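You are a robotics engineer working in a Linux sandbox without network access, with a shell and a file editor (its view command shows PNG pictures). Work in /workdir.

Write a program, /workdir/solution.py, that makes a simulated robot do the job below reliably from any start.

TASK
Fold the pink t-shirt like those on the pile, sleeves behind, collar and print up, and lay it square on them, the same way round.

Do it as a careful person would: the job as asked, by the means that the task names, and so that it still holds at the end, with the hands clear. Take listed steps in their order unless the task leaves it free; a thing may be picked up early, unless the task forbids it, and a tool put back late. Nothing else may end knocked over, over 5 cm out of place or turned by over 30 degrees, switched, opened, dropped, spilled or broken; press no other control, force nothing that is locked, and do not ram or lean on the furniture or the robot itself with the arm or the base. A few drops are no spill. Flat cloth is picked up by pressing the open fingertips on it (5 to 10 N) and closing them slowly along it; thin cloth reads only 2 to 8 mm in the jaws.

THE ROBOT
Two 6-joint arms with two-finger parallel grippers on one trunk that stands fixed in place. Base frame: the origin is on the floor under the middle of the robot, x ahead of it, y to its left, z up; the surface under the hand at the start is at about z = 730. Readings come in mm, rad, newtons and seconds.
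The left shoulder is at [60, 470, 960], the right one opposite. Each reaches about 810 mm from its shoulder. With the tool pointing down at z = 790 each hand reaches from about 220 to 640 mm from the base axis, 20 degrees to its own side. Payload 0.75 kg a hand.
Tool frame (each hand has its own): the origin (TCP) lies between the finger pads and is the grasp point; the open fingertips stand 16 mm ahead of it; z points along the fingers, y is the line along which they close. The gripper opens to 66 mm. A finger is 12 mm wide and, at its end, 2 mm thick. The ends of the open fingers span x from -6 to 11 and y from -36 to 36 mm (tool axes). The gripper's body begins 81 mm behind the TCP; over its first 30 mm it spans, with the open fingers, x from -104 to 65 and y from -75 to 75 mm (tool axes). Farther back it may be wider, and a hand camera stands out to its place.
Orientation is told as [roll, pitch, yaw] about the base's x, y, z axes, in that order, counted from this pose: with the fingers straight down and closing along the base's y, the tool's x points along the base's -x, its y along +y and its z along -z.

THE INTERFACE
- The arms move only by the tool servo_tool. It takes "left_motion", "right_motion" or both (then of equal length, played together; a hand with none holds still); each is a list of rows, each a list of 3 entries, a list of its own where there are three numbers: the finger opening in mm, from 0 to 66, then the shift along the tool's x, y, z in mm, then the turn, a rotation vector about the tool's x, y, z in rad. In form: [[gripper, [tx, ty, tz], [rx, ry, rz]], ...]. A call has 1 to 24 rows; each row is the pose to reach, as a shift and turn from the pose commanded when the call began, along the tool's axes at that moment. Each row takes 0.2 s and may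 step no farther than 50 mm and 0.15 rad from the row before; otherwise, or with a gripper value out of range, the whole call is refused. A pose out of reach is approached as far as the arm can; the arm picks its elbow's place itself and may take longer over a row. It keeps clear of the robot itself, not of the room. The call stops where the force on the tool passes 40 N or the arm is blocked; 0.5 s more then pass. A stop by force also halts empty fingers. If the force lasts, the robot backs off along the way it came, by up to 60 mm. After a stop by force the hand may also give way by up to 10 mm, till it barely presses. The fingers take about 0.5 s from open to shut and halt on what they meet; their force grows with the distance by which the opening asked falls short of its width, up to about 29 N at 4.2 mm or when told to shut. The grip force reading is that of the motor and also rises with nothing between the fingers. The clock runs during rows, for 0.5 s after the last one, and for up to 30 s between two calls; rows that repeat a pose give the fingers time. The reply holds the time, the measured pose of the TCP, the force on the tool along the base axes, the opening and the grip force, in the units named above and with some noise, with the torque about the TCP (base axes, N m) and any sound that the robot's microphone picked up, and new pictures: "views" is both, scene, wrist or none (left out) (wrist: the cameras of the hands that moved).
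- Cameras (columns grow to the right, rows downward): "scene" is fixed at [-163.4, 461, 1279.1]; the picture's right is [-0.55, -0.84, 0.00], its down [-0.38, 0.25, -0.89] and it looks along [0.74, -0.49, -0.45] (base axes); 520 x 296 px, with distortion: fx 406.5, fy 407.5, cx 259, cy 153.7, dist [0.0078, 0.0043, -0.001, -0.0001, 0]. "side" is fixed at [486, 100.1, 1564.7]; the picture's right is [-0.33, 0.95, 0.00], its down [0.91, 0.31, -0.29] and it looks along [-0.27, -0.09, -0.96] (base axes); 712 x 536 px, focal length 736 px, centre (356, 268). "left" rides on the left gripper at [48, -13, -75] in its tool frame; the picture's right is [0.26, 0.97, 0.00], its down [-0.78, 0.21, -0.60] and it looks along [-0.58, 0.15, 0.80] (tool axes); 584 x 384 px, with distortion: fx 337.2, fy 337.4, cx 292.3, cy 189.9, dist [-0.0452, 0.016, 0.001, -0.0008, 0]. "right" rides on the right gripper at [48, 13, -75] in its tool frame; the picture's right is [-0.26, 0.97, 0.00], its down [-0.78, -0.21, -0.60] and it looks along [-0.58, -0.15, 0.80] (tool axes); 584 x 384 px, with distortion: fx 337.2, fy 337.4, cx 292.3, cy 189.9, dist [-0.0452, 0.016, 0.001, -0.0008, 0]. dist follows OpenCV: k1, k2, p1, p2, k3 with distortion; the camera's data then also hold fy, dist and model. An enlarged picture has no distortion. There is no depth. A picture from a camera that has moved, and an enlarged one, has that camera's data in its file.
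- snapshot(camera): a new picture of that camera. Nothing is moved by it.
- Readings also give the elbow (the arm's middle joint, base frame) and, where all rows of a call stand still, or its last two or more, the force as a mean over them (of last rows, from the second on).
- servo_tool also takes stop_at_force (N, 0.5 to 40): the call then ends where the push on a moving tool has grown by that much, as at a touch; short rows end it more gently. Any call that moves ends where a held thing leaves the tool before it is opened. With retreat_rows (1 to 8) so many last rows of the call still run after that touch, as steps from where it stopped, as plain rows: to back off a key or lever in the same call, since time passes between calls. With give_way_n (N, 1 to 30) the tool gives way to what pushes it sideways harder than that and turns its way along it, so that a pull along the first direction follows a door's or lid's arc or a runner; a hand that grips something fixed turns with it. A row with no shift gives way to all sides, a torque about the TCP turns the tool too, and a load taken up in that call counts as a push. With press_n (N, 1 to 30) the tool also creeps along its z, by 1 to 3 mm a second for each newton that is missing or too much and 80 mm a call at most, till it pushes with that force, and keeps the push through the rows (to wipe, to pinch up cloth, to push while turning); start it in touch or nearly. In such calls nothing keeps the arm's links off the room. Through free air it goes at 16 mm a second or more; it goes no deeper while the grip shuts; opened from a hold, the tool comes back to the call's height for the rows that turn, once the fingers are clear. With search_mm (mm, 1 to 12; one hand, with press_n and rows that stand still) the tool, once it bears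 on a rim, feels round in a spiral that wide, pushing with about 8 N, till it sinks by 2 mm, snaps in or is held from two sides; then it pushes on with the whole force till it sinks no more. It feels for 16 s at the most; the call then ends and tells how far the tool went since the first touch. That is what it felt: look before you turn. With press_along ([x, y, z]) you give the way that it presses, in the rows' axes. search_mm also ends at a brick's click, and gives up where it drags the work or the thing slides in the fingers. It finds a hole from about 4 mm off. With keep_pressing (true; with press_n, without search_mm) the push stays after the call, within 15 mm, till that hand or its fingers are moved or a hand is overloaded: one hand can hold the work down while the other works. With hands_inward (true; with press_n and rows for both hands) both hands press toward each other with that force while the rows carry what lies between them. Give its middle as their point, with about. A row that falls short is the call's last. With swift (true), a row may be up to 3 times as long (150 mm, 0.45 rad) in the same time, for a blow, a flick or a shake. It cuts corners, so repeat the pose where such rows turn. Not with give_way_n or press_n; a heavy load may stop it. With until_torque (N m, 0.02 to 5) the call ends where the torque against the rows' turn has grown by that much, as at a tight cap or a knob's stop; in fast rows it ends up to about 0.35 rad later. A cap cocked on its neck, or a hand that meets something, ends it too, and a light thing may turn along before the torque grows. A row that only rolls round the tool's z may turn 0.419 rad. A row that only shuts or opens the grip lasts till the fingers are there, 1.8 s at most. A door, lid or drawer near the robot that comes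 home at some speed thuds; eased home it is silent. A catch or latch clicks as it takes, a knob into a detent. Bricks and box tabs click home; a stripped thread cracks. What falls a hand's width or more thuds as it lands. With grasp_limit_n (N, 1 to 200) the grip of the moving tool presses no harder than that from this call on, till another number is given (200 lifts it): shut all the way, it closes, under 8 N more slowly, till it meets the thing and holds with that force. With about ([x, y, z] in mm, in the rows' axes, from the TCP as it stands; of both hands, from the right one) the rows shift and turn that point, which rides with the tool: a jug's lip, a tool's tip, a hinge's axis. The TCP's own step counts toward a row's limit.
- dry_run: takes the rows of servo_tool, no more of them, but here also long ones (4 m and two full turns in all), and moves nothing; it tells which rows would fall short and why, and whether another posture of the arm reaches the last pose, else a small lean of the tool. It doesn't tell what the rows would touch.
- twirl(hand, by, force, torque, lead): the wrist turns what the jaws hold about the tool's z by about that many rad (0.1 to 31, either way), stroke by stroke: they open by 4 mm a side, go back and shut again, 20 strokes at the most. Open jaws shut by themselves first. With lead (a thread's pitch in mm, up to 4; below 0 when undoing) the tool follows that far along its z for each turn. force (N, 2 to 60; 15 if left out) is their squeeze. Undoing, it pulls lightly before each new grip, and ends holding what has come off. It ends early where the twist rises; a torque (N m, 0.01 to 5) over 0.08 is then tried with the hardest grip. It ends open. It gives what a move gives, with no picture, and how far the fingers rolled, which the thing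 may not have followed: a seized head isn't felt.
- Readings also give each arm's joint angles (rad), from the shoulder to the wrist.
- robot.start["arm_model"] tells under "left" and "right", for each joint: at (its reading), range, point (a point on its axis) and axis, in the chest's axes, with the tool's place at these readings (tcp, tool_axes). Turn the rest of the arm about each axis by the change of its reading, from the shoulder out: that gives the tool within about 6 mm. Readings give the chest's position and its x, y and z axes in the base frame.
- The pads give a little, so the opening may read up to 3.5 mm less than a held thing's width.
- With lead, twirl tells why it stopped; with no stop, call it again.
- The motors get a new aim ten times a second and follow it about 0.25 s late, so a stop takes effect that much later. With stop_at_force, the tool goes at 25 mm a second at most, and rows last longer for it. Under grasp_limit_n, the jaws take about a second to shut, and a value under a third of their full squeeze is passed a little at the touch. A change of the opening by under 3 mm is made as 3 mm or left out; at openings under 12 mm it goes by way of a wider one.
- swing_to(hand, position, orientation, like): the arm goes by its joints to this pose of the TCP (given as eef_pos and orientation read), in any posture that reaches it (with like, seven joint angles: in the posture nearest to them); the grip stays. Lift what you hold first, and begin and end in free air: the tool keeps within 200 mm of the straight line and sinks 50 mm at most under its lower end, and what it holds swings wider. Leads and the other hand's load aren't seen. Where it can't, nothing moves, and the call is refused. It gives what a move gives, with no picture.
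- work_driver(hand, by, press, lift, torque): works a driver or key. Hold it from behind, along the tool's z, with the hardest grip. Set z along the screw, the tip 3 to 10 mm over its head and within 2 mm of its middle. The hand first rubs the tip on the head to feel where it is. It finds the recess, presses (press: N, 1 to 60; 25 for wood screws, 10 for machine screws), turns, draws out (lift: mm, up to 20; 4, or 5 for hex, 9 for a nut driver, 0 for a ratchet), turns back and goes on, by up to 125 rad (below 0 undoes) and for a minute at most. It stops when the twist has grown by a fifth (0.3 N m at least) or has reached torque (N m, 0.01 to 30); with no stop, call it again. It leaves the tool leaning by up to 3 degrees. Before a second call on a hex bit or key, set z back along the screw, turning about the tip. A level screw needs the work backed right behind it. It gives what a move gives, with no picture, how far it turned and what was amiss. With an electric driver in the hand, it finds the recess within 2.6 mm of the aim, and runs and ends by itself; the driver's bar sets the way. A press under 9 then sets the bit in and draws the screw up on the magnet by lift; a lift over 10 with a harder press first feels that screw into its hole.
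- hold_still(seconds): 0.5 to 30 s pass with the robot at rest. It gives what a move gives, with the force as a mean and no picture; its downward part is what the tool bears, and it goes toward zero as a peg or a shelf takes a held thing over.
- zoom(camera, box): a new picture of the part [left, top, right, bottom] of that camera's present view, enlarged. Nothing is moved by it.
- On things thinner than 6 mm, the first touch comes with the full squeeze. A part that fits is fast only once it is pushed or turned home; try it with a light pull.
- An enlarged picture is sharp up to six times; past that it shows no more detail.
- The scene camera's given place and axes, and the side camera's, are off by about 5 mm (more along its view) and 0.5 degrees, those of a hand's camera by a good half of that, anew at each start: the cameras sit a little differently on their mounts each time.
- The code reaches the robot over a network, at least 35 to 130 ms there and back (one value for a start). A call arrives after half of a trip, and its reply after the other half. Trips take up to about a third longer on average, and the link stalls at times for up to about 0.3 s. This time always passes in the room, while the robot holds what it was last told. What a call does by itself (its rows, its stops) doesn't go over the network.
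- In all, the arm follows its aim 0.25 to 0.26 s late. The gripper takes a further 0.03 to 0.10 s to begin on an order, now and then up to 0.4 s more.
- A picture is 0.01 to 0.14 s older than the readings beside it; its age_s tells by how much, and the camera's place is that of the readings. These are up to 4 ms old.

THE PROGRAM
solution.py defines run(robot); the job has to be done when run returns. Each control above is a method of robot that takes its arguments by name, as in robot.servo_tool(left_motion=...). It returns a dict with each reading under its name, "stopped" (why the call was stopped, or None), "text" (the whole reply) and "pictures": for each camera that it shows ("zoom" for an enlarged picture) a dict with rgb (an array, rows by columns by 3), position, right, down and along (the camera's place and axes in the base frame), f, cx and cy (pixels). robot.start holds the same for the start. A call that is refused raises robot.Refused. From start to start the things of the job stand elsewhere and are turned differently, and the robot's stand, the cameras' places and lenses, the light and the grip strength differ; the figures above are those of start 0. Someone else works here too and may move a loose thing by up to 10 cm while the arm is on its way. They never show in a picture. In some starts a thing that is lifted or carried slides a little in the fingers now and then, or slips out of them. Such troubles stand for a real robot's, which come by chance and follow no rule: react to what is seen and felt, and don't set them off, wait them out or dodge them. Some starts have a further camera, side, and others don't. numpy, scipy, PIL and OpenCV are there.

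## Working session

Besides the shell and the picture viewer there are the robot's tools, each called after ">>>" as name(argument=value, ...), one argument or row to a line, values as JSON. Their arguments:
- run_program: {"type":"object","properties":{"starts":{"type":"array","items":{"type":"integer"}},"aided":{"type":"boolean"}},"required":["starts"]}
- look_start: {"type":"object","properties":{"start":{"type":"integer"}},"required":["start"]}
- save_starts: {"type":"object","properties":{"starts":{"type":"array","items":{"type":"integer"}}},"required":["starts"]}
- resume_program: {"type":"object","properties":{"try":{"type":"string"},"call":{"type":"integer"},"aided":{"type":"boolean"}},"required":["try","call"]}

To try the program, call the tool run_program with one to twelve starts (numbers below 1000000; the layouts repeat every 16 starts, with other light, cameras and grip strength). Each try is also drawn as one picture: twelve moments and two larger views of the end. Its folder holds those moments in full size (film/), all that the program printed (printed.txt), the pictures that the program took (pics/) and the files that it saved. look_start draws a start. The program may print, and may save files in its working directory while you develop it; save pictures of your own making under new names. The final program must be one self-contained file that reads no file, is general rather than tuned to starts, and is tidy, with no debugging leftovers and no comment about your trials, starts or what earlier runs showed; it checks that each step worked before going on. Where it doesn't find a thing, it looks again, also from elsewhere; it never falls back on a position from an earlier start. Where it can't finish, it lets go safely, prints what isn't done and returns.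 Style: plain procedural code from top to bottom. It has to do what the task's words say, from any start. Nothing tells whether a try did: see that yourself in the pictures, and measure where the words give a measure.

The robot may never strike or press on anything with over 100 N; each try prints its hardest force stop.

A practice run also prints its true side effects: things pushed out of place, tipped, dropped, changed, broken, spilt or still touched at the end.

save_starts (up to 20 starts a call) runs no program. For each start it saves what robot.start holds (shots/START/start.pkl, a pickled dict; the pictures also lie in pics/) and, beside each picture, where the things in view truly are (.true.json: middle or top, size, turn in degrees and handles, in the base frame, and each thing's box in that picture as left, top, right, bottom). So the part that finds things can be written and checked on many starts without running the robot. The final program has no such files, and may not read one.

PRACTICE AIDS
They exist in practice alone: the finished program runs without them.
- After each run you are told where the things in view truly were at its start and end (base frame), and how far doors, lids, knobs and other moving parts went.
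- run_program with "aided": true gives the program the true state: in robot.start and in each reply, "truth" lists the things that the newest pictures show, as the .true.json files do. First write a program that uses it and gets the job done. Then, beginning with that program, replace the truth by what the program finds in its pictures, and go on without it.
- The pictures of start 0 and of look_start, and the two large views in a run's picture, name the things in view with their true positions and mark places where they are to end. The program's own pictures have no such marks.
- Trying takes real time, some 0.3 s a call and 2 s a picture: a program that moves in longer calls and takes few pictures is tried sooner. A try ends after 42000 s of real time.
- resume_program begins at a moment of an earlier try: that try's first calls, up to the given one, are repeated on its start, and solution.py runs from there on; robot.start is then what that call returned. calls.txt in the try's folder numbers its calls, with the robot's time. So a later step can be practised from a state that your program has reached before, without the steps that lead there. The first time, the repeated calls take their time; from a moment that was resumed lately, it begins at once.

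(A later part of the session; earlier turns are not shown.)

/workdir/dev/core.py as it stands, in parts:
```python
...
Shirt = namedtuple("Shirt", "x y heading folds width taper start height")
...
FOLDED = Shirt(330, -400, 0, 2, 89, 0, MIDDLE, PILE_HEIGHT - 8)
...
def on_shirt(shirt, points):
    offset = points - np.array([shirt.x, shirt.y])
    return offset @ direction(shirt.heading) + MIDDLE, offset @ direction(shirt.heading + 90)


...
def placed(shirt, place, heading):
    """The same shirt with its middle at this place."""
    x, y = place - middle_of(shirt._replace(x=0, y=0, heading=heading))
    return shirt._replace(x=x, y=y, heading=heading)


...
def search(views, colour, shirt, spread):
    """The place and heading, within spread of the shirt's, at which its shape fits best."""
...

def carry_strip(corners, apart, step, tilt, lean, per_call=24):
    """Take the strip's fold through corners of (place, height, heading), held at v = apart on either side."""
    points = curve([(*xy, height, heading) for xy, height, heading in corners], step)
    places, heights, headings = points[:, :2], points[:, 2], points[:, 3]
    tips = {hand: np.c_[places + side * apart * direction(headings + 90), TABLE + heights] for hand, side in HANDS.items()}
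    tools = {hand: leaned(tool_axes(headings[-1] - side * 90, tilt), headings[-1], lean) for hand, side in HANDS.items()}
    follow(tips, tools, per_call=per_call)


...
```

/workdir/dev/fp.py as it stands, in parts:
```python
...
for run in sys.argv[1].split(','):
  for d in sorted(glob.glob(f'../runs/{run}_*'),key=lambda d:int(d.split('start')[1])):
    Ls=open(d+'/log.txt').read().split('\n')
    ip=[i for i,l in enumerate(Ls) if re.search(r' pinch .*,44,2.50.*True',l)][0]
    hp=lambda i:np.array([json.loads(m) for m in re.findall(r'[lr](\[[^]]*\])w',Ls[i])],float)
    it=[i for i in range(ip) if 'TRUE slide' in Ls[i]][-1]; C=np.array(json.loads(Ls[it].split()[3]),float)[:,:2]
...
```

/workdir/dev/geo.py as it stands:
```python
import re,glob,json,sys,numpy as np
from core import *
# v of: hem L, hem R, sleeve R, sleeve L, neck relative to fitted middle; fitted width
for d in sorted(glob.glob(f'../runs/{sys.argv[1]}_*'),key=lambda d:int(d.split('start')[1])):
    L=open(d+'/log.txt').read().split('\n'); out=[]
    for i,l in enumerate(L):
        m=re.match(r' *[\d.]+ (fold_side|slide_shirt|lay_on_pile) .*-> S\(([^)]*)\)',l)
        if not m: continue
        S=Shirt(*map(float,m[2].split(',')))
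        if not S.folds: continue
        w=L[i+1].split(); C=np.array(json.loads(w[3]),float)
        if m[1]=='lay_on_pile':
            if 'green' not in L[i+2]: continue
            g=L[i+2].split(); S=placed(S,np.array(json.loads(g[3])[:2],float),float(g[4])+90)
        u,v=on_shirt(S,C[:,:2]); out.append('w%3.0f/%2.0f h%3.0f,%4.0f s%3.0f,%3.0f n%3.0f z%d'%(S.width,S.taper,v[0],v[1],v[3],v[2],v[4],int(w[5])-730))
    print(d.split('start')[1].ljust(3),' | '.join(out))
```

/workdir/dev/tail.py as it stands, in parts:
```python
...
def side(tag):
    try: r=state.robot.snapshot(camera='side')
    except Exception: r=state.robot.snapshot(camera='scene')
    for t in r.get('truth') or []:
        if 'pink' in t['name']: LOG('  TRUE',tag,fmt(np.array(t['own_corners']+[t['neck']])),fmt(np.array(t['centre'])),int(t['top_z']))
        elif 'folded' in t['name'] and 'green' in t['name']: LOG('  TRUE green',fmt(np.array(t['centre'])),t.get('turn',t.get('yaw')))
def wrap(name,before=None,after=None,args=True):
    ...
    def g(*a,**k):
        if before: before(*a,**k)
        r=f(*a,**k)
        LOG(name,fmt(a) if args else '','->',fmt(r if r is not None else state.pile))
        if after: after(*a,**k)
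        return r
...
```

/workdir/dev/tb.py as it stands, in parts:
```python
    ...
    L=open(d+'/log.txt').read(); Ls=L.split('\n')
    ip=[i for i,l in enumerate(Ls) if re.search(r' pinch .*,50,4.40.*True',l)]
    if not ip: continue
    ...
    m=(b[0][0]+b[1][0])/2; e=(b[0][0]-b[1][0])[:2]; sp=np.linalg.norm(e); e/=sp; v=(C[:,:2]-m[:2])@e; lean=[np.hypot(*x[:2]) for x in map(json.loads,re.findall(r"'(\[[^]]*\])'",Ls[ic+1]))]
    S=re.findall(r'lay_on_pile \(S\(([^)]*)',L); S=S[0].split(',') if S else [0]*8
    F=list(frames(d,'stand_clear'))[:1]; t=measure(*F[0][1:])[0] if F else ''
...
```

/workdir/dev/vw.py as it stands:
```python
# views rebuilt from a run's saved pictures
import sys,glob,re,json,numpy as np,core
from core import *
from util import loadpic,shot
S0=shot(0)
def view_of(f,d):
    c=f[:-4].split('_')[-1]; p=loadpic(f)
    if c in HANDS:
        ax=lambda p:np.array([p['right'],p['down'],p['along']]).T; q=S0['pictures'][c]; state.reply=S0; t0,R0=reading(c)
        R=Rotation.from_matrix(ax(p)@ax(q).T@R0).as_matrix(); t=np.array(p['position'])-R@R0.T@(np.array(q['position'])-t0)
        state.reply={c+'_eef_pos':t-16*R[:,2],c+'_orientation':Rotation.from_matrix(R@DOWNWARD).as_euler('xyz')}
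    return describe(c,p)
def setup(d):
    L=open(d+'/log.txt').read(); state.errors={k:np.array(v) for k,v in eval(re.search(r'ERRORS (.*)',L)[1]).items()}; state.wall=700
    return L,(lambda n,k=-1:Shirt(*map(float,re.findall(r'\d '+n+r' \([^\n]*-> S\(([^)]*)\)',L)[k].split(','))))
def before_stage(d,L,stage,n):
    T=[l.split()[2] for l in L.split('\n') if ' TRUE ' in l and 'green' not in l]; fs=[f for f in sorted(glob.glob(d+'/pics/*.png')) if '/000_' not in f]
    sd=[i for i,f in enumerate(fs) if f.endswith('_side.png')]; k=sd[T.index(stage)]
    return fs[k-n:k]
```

>>> run_program(
  starts=[70,71,73,74,75,76,78,79,80,81,82,85],
  aided=true,
)

```text
start 70: the program ran to its end; ended at 174 s after 160 calls; force stops 0; side effects: none; picture: runs/043_start70/film.png
truly, at the start (base frame, mm): stencilled pink t-shirt middle [465.0, 115.0, 732.0], its own corners (two of the hem, then the upper outer ends) [[226.0, 271.0, 732.0], [242.0, -62.0, 732.0], [592.0, -131.0, 733.0], [568.0, 373.0, 733.0]], the middle of its top edge [668.0, 125.0, 732.0], 100% lying open; folded green t-shirt middle [398.0, -393.0, 761.0], turned -101.0 degrees; folded yellow t-shirt middle [407.0, -395.0, 740.0], turned -104.0 degrees
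truly, at the end (base frame, mm): stencilled pink t-shirt middle [390.0, -381.0, 787.0], its own corners (two of the hem, then the upper outer ends) [[477.0, -351.0, 774.0], [474.0, -443.0, 780.0], [450.0, -352.0, 796.0], [422.0, -396.0, 782.0]], the middle of its top edge [500.0, -417.0, 773.0], 28% lying open; folded green t-shirt middle [405.0, -383.0, 761.0], turned -98.0 degrees; folded yellow t-shirt middle [416.0, -388.0, 740.0], turned -103.0 degrees; shut orange tin middle [308.0, -658.0, 740.0], turned -110.0 degrees
L 6 {}
t 173.6

start 71: the program ran to its end; ended at 164 s after 156 calls; force stops 0; side effects: none; picture: runs/043_start71/film.png
truly, at the start (base frame, mm): stencilled pink t-shirt middle [463.0, 129.0, 732.0], its own corners (two of the hem, then the upper outer ends) [[204.0, 248.0, 732.0], [268.0, -79.0, 732.0], [624.0, -96.0, 732.0], [527.0, 399.0, 733.0]], the middle of its top edge [662.0, 169.0, 732.0], 100% lying open
truly, at the end (base frame, mm): stencilled pink t-shirt middle [425.0, -341.0, 787.0], its own corners (two of the hem, then the upper outer ends) [[492.0, -280.0, 774.0], [501.0, -344.0, 781.0], [478.0, -304.0, 789.0], [484.0, -340.0, 778.0]], the middle of its top edge [546.0, -351.0, 775.0], 29% lying open; folded green t-shirt middle [442.0, -336.0, 761.0], turned -83.0 degrees; folded yellow t-shirt middle [456.0, -331.0, 740.0], turned -87.0 degrees; shut orange tin middle [308.0, -608.0, 740.0], turned -110.0 degrees; shut green tin middle [357.0, -675.0, 740.0], turned -85.0 degrees; shut purple tin middle [250.0, -670.0, 740.0], turned -78.0 degrees
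L 7 {}
t 164.4

start 73: the program ran to its end; ended at 175 s after 158 calls; force stops 0; side effects: none; picture: runs/043_start73/film.png
truly, at the start (base frame, mm): stencilled pink t-shirt middle [440.0, 121.0, 732.0], its own corners (two of the hem, then the upper outer ends) [[242.0, 326.0, 732.0], [183.0, -2.0, 732.0], [508.0, -148.0, 733.0], [598.0, 349.0, 733.0]], the middle of its top edge [640.0, 85.0, 732.0], 100% lying open
truly, at the end (base frame, mm): stencilled pink t-shirt middle [473.0, -426.0, 787.0], its own corners (two of the hem, then the upper outer ends) [[543.0, -408.0, 773.0], [541.0, -460.0, 777.0], [541.0, -397.0, 791.0], [509.0, -464.0, 791.0]], the middle of its top edge [582.0, -467.0, 773.0], 28% lying open; folded green t-shirt middle [487.0, -425.0, 761.0], turned -99.0 degrees; folded yellow t-shirt middle [498.0, -428.0, 740.0], turned -102.0 degrees; shut orange tin middle [308.0, -658.0, 740.0], turned -110.0 degrees
L 9 {}
t 175.3

start 74: the program ran to its end; ended at 168 s after 157 calls; force stops 0; side effects: none; picture: runs/043_start74/film.png
truly, at the start (base frame, mm): stencilled pink t-shirt middle [424.0, 167.0, 732.0], its own corners (two of the hem, then the upper outer ends) [[194.0, 335.0, 732.0], [191.0, 2.0, 732.0], [537.0, -86.0, 733.0], [541.0, 418.0, 733.0]], the middle of its top edge [627.0, 166.0, 732.0], 100% lying open; folded green t-shirt middle [399.0, -294.0, 761.0], turned -107.0 degrees; folded yellow t-shirt middle [408.0, -292.0, 740.0], turned -110.0 degrees
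truly, at the end (base frame, mm): stencilled pink t-shirt middle [384.0, -297.0, 785.0], its own corners (two of the hem, then the upper outer ends) [[454.0, -271.0, 778.0], [453.0, -360.0, 779.0], [444.0, -275.0, 801.0], [445.0, -331.0, 780.0]], the middle of its top edge [487.0, -338.0, 773.0], 29% lying open; folded green t-shirt middle [396.0, -302.0, 761.0], turned -100.0 degrees; folded yellow t-shirt middle [406.0, -304.0, 740.0], turned -103.0 degrees; shut orange tin middle [308.0, -608.0, 740.0], turned -110.0 degrees; shut green tin middle [357.0, -675.0, 740.0], turned -85.0 degrees; shut purple tin middle [250.0, -670.0, 740.0], turned -78.0 degrees
L 10 {}
t 167.9

start 75: the program ran to its end; ended at 201 s after 174 calls; force stops 0; side effects: none; picture: runs/043_start75/film.png
truly, at the start (base frame, mm): stencilled pink t-shirt middle [464.0, -64.0, 732.0], its own corners (two of the hem, then the upper outer ends) [[233.0, 103.0, 732.0], [232.0, -230.0, 732.0], [579.0, -316.0, 733.0], [579.0, 188.0, 733.0]], the middle of its top edge [667.0, -64.0, 732.0], 100% lying open; folded green t-shirt middle [453.0, -517.0, 761.0], turned -89.0 degrees; folded yellow t-shirt middle [463.0, -514.0, 740.0], turned -92.0 degrees
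truly, at the end (base frame, mm): stencilled pink t-shirt middle [445.0, -525.0, 786.0], its own corners (two of the hem, then the upper outer ends) [[516.0, -438.0, 778.0], [522.0, -588.0, 779.0], [504.0, -481.0, 787.0], [478.0, -558.0, 777.0]], the middle of its top edge [563.0, -539.0, 773.0], 29% lying open; folded green t-shirt middle [462.0, -516.0, 761.0], turned -89.0 degrees; folded yellow t-shirt middle [473.0, -513.0, 740.0], turned -92.0 degrees
L 11 {}
t 200.8

start 76: the program ran to its end; ended at 184 s after 164 calls; force stops 0; side effects: none; picture: runs/043_start76/film.png
truly, at the start (base frame, mm): stencilled pink t-shirt middle [481.0, 138.0, 732.0], its own corners (two of the hem, then the upper outer ends) [[270.0, 330.0, 732.0], [232.0, -1.0, 732.0], [567.0, -125.0, 733.0], [623.0, 376.0, 733.0]], the middle of its top edge [683.0, 116.0, 732.0], 100% lying open
truly, at the end (base frame, mm): stencilled pink t-shirt middle [540.0, -408.0, 784.0], its own corners (two of the hem, then the upper outer ends) [[622.0, -374.0, 780.0], [603.0, -482.0, 782.0], [592.0, -371.0, 791.0], [589.0, -438.0, 777.0]], the middle of its top edge [657.0, -436.0, 773.0], 30% lying open; folded green t-shirt middle [551.0, -412.0, 761.0], turned -95.0 degrees; folded yellow t-shirt middle [552.0, -407.0, 740.0], turned -94.0 degrees; shut orange tin middle [358.0, -658.0, 740.0], turned -110.0 degrees
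L 12 {}
t 183.6

start 78: the program ran to its end; ended at 178 s after 157 calls; force stops 0; side effects: none; picture: runs/043_start78/film.png
truly, at the start (base frame, mm): stencilled pink t-shirt middle [449.0, -34.0, 732.0], its own corners (two of the hem, then the upper outer ends) [[225.0, 142.0, 732.0], [211.0, -191.0, 732.0], [553.0, -291.0, 733.0], [574.0, 213.0, 733.0]], the middle of its top edge [652.0, -43.0, 732.0], 100% lying open; folded green t-shirt middle [383.0, -454.0, 761.0], turned -99.0 degrees; folded yellow t-shirt middle [393.0, -457.0, 740.0], turned -101.0 degrees
truly, at the end (base frame, mm): stencilled pink t-shirt middle [367.0, -445.0, 787.0], its own corners (two of the hem, then the upper outer ends) [[436.0, -432.0, 778.0], [421.0, -484.0, 780.0], [435.0, -438.0, 797.0], [424.0, -456.0, 786.0]], the middle of its top edge [480.0, -478.0, 780.0], 28% lying open; folded green t-shirt middle [378.0, -446.0, 761.0], turned -100.0 degrees; folded yellow t-shirt middle [389.0, -449.0, 740.0], turned -102.0 degrees
L 14 {}
t 177.5

start 79: the program ran to its end; ended at 176 s after 162 calls; force stops 0; side effects: none; picture: runs/043_start79/film.png
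truly, at the start (base frame, mm): stencilled pink t-shirt middle [453.0, 49.0, 732.0], its own corners (two of the hem, then the upper outer ends) [[213.0, 203.0, 732.0], [231.0, -130.0, 732.0], [582.0, -196.0, 733.0], [554.0, 308.0, 733.0]], the middle of its top edge [656.0, 61.0, 732.0], 100% lying open
truly, at the end (base frame, mm): stencilled pink t-shirt middle [431.0, -476.0, 785.0], its own corners (two of the hem, then the upper outer ends) [[495.0, -393.0, 783.0], [518.0, -484.0, 776.0], [487.0, -442.0, 788.0], [467.0, -466.0, 777.0]], the middle of its top edge [550.0, -480.0, 773.0], 30% lying open; folded green t-shirt middle [446.0, -472.0, 761.0], turned -77.0 degrees; folded yellow t-shirt middle [458.0, -460.0, 740.0], turned -81.0 degrees; shut orange tin middle [308.0, -708.0, 740.0], turned -110.0 degrees
L 15 {}
t 176.0

start 80: the program ran to its end; ended at 176 s after 157 calls; force stops 0; side effects: none; picture: runs/043_start80/film.png
truly, at the start (base frame, mm): stencilled pink t-shirt middle [451.0, 90.0, 732.0], its own corners (two of the hem, then the upper outer ends) [[248.0, 291.0, 732.0], [196.0, -38.0, 732.0], [525.0, -177.0, 733.0], [604.0, 322.0, 733.0]], the middle of its top edge [651.0, 59.0, 732.0], 100% lying open
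truly, at the end (base frame, mm): stencilled pink t-shirt middle [416.0, -331.0, 787.0], its own corners (two of the hem, then the upper outer ends) [[471.0, -306.0, 777.0], [482.0, -368.0, 780.0], [473.0, -297.0, 788.0], [444.0, -348.0, 778.0]], the middle of its top edge [538.0, -354.0, 773.0], 29% lying open; folded green t-shirt middle [437.0, -330.0, 761.0], turned -92.0 degrees; folded yellow t-shirt middle [447.0, -330.0, 740.0], turned -96.0 degrees; shut orange tin middle [308.0, -608.0, 740.0], turned -110.0 degrees; shut green tin middle [357.0, -675.0, 740.0], turned -85.0 degrees; shut purple tin middle [250.0, -670.0, 740.0], turned -78.0 degrees
L 0 {}
t 175.3

start 81: the program ran to its end; ended at 181 s after 158 calls; force stops 0; side effects: none; picture: runs/043_start81/film.png
truly, at the start (base frame, mm): stencilled pink t-shirt middle [463.0, 142.0, 732.0], its own corners (two of the hem, then the upper outer ends) [[226.0, 301.0, 732.0], [237.0, -32.0, 732.0], [586.0, -106.0, 733.0], [569.0, 398.0, 733.0]], the middle of its top edge [666.0, 149.0, 732.0], 100% lying open; folded green t-shirt middle [475.0, -313.0, 761.0], turned -61.0 degrees; folded yellow t-shirt middle [481.0, -309.0, 740.0], turned -64.0 degrees
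truly, at the end (base frame, mm): stencilled pink t-shirt middle [462.0, -315.0, 786.0], its own corners (two of the hem, then the upper outer ends) [[505.0, -238.0, 773.0], [539.0, -289.0, 778.0], [492.0, -259.0, 791.0], [498.0, -304.0, 785.0]], the middle of its top edge [572.0, -267.0, 773.0], 30% lying open; folded green t-shirt middle [474.0, -307.0, 761.0], turned -59.0 degrees; folded yellow t-shirt middle [480.0, -302.0, 740.0], turned -62.0 degrees; shut orange tin middle [358.0, -608.0, 740.0], turned -110.0 degrees; shut purple tin middle [300.0, -670.0, 740.0], turned -78.0 degrees; shut green tin middle [407.0, -675.0, 740.0], turned -85.0 degrees
L 1 {}
t 181.1

start 82: the program ran to its end; ended at 179 s after 162 calls; force stops 0; side effects: none; picture: runs/043_start82/film.png
truly, at the start (base frame, mm): stencilled pink t-shirt middle [446.0, -35.0, 732.0], its own corners (two of the hem, then the upper outer ends) [[213.0, 130.0, 732.0], [216.0, -203.0, 732.0], [563.0, -286.0, 733.0], [559.0, 218.0, 733.0]], the middle of its top edge [649.0, -34.0, 732.0], 100% lying open; folded green t-shirt middle [422.0, -545.0, 761.0], turned -60.0 degrees; folded yellow t-shirt middle [428.0, -540.0, 740.0], turned -62.0 degrees
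truly, at the end (base frame, mm): stencilled pink t-shirt middle [421.0, -546.0, 786.0], its own corners (two of the hem, then the upper outer ends) [[447.0, -441.0, 773.0], [520.0, -554.0, 776.0], [448.0, -487.0, 781.0], [459.0, -526.0, 778.0]], the middle of its top edge [532.0, -502.0, 773.0], 30% lying open; folded green t-shirt middle [438.0, -542.0, 761.0], turned -60.0 degrees; folded yellow t-shirt middle [444.0, -534.0, 740.0], turned -63.0 degrees
L 2 {}
t 178.7

start 85: the program ran to its end; ended at 197 s after 176 calls; force stops 0; side effects: none; picture: runs/043_start85/film.png
truly, at the start (base frame, mm): stencilled pink t-shirt middle [497.0, -88.0, 732.0], its own corners (two of the hem, then the upper outer ends) [[298.0, 116.0, 732.0], [240.0, -212.0, 732.0], [567.0, -356.0, 733.0], [653.0, 141.0, 733.0]], the middle of its top edge [697.0, -123.0, 732.0], 100% lying open; folded green t-shirt middle [502.0, -547.0, 761.0], turned -69.0 degrees; folded yellow t-shirt middle [511.0, -538.0, 740.0], turned -72.0 degrees
truly, at the end (base frame, mm): stencilled pink t-shirt middle [496.0, -541.0, 786.0], its own corners (two of the hem, then the upper outer ends) [[548.0, -485.0, 777.0], [595.0, -555.0, 773.0], [526.0, -482.0, 788.0], [527.0, -519.0, 778.0]], the middle of its top edge [615.0, -505.0, 774.0], 28% lying open; folded green t-shirt middle [521.0, -534.0, 761.0], turned -69.0 degrees; folded yellow t-shirt middle [530.0, -527.0, 740.0], turned -71.0 degrees
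L 5 {}
t 196.6
```

```bash
cd /workdir/dev; rm -f a.png; python geo.py 043 | cut -d'|' -f1,3,4; python me.py 043
```

```text
70  w 84/ 1 h 39,-173 s-46,-258 n -5 z23 | w 89/-5 h 44, -33 s-48, 54 n -4 z22 | w 90/12 h 42, -49 s-11, 37 n-19 z81
71  w 81/ 4 h 32,-171 s -3,-261 n-11 z21 | w 88/-6 h 38, -36 s  2, 49 n -3 z26 | w 87/20 h 49, -16 s-10, 28 n-28 z81
73  w 86/-2 h 42,-179 s-45,-261 n-11 z23 | w 89/-5 h 37, -33 s-42, 59 n -6 z24 | w 86/15 h 26, -25 s-35, 36 n-26 z80
74  w 80/ 1 h 37,-170 s-46,-256 n -8 z24 | w 88/-0 h 30, -28 s-54, 51 n-10 z25 | w 84/28 h 41, -47 s-20, 35 n-19 z82
75  w 84/-10 h 63,-171 s-51,-269 n-21 z26 | w 84/-13 h 45, -33 s-63, 26 n-17 z28 | w 89/15 h 77, -73 s-43, 33 n-26 z79
76  w 80/-1 h 37,-167 s-50,-257 n -7 z21 | w 87/-4 h 39, -28 s-50, 47 n-10 z23 | w 98/ 8 h 44, -64 s-22, 45 n-15 z75
78  w 83/-4 h 41,-168 s-13,-254 n-10 z21 | w 89/-4 h 42, -26 s-10, 39 n  3 z28 | w 92/ 0 h 24, -29 s -2, 18 n-14 z85
79  w 88/ 0 h 45,-174 s-52,-258 n -6 z23 | w 92/-6 h 43, -44 s-59, 36 n-18 z23 | w 92/13 h 67, -28 s  1, 20 n-31 z81
80  w 84/ 4 h 35,-170 s-43,-261 n-10 z21 | w 91/-2 h 41, -31 s-50, 40 n-16 z27 | w 92/10 h 25, -36 s-18, 33 n-19 z80
81  w 85/-5 h 35,-173 s-56,-258 n-17 z22 | w 93/-6 h 34, -82 s-58, 41 n-12 z24 | w 94/13 h 42, -18 s -9, 32 n-16 z77
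82  w 83/-10 h 53,-168 s 49,-256 n-10 z23 | w 89/-7 h 44, -58 s 52, 45 n -8 z27 | w 95/ 4 h 84, -49 s  4, 44 n-11 z80
85  w 78/-7 h 33,-172 s 23,-264 n-18 z22 | w 85/-9 h 40, -35 s 20, 31 n -9 z24 | w 86/ 3 h 36, -46 s 12, 47 n -8 z85
043_70  size 199x232 w 182/190/199 edges L -2 R+12 N +6 F -2 out  5, 4 fill 0.89 neck  99,-19 h39 
043_71  size 201x237 w 187/176/191 edges L -2 R+14 N -0 F +8 out 21,10 fill 0.58 neck 102,-28 h39 CUT 
043_73  size 203x236 w 193/195/199 edges L +2 R+12 N +2 F +6 out  4, 5 fill 0.88 neck 101,-26 h38 
043_74  size 206x228 w 186/196/205 edges L+12 R +4 N +2 F -2 out  2, 7 fill 0.87 neck  96,-19 h40 CUT 
043_75  size 217x231 w 178/198/216 edges L+12 R+16 N +4 F -2 out 17, 4 fill 0.83 neck 100,-26 h37 
043_76  size 205x242 w 179/194/204 edges L +6 R+10 N +2 F+10 out  5, 7 fill 0.87 neck 106,-15 h33 
043_78  size 193x233 w 182/181/184 edges L -2 R +6 N -0 F +4 out  6, 8 fill 0.88 neck 105,-14 h43 
043_79  size 210x244 w 195/198/208 edges L +8 R+12 N +8 F +8 out  8, 4 fill 0.86 neck 100,-31 h39 
043_80  size 194x246 w 170/188/192 edges L +4 R +0 N +8 F+10 out  3, 3 fill 0.88 neck 102,-19 h38 CUT 
043_81  size 204x237 w 153/194/203 edges L -0 R+16 N -2 F+10 out  4, 5 fill 0.85 neck 106,-16 h35 CUT 
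043_82  size 214x236 w 185/198/214 edges L+20 R +6 N +8 F -0 out 13, 3 fill 0.86 neck 101,-11 h38 
043_85  size 190x236 w 175/181/187 edges L -0 R +2 N +6 F +0 out  6, 4 fill 0.89 neck  98, -8 h43 
```

View /workdir/dev/a.png

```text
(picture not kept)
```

```bash
cd /workdir/dev; cat > sk.py <<'E'
from vw import *
R=[]
for run in sys.argv[1].split(','):
  for d in sorted(glob.glob(f'../runs/{run}_*'),key=lambda d:int(d.split('start')[1])):
    L=open(d+'/log.txt').read(); Ls=L.split('\n')
    ip=[i for i,l in enumerate(Ls) if re.search(r' pinch .*,50,4.40.*True',l)]; S=re.findall(r'lay_on_pile \(S\(([^)]*)',L)
    if not ip or not S: continue
    ip=ip[-1]; S=Shirt(*map(float,S[0].split(',')))
    hp=lambda i:np.array([json.loads(m) for m in re.findall(r'[lr](\[[^]]*\])w',Ls[i])],float)
    it=[i for i in range(ip) if ' TRUE ' in Ls[i] and 'green' not in Ls[i]][-1]; C0=np.array(json.loads(Ls[it].split()[3]),float)
    rows=[i for i in range(it,ip) if '    . ' in Ls[i]]; op=[i for i in rows if re.search(r'w(49|50)\.\d',Ls[i])]; fp=[i for i in op if ' P ' in Ls[i]][0]
    def dl(i): u,v=on_shirt(S,hp(i)[:,:2]); return u[0]-u[1]
    ic=[i for i,l in enumerate(Ls) if ' carry_strip ' in l][-4]; b=hp(ic-1); C=np.array(json.loads(Ls[ic+2].split()[3]),float)
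    m=b.mean(0); e=(b[0]-b[1])[:2]; e/=np.linalg.norm(e); v=(C[:,:2]-m[:2])@e; u0,v0=on_shirt(S,C0[:,:2]); up,vp=on_shirt(S,hp(op[-1])[:,:2])
    j=[i for i,l in enumerate(Ls) if 'TRUE lay_on_pile' in l][0]; E=np.array(json.loads(Ls[j].split()[3]),float); g=[l for l in Ls if 'TRUE green' in l and float(l.split()[0])<=float(Ls[j].split()[0])][-1].split()
    P=placed(FOLDED,np.array(json.loads(g[3])[:2],float),float(g[4])+90); ue,ve=on_shirt(P,E[:,:2])
    r=[dl(fp-1),dl(op[-1]),dl(rows[-2]),vp.mean(),b[0,2]-b[1,2],v0[4],v[4]-v0[4],v[:2].mean()-v0[:2].mean(),ve[4],ve[:2].mean(),ve[4]-v0[4]-(ve[:2].mean()-v0[:2].mean()),ue[0]-ue[1],u0[0]-u0[1]]; R.append(r)
    if len(sys.argv)>2: print(d[-11:].replace('start',''),*['%4.0f'%x for x in r])
R=np.array(R); np.set_printoptions(linewidth=200,suppress=True)
print('d_free d_open d_shut vmid dz neck0 dneckTop dhemTop neckEnd hemEnd skew hemdu hemdu0',len(R)); print(np.round(R.mean(0),1)); print(np.round(R.std(0),1)); c=np.corrcoef(R.T)
for k in (6,7,8,10): print(np.round(c[k],2))
for k in range(3): print(np.polyfit(R[:,k],R[:,10],1).round(2))
E
python sk.py 043 v; python sk.py 028,029,038,042,043
```

```text
043_70   -8   -5   -6    2   -5   -4   -2   -4  -19   -3   -7  -10    6
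043_71   -4   -2   -1    2   -1   -3  -27   11  -28   17  -41   -1    4
043_73   -4   -3   -4    3    0   -6  -16    8  -26    1  -19   -7    7
043_74   -3   -4   -6    2    1  -10   -1    9  -19   -3   -6  -14    6
043_75   -5   -3   -6    2    1  -17    3    4  -26    2   -5   -4    3
043_76   -5   -3   -5    0    0  -10    6  -12  -15  -10   11    9    7
043_78   -1   -2   -1    1    1    3  -16   -1  -14   -3   -7    5    9
043_79   -4   -1   -1    1   -2  -18  -13   20  -31   19  -34   -2    5
043_80   -3   -2   -4    2   -1  -16    6   -8  -19   -6    8  -14   18
043_81   -1   -2   -4    2   -7  -12  -27   26  -16   12  -40   -3   -6
043_82   -3   -3   -5    2   -2   -8  -11   18  -11   17  -28   -8    9
043_85    0    1    1    1   -3   -9  -12   -8   -8   -5    8  -17    3
d_free d_open d_shut vmid dz neck0 dneckTop dhemTop neckEnd hemEnd skew hemdu hemdu0 12
[ -3.4  -2.4  -3.4   1.6  -1.5  -9.1  -9.    5.3 -19.5   3.2 -13.3  -5.4   5.7]
[ 2.   1.5  2.3  0.7  2.4  5.9 11.2 11.7  6.8  9.9 17.8  7.6  5.2]
[-0.42 -0.34 -0.58 -0.05  0.4  -0.37  1.   -0.64  0.12 -0.66  0.8  -0.15  0.54]
[ 0.1  -0.08  0.    0.35 -0.33 -0.18 -0.64  1.   -0.34  0.87 -0.91  0.04 -0.49]
[ 0.54  0.19 -0.05 -0.35 -0.23  0.29  0.12 -0.34  1.   -0.4   0.45 -0.18  0.04]
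[ 0.02  0.03 -0.19 -0.26  0.36 -0.04  0.8  -0.91  0.45 -0.92  1.   -0.19  0.46]
[  0.2  -12.64]
[  0.31 -12.57]
[ -1.5  -18.46]Traceback (most recent call last):
  File "/workdir/dev/sk.py", line 11, in <module>
    rows=[i for i in range(it,ip) if '    . ' in Ls[i]]; op=[i for i in rows if re.search(r'w(49|50)\.\d',Ls[i])]; fp=[i for i in op if ' P ' in Ls[i]][0]
                                                                                                                      ~~~~~~~~~~~~~~~~~~~~~~~~~~~~~~~~~^^^
IndexError: list index out of range
```

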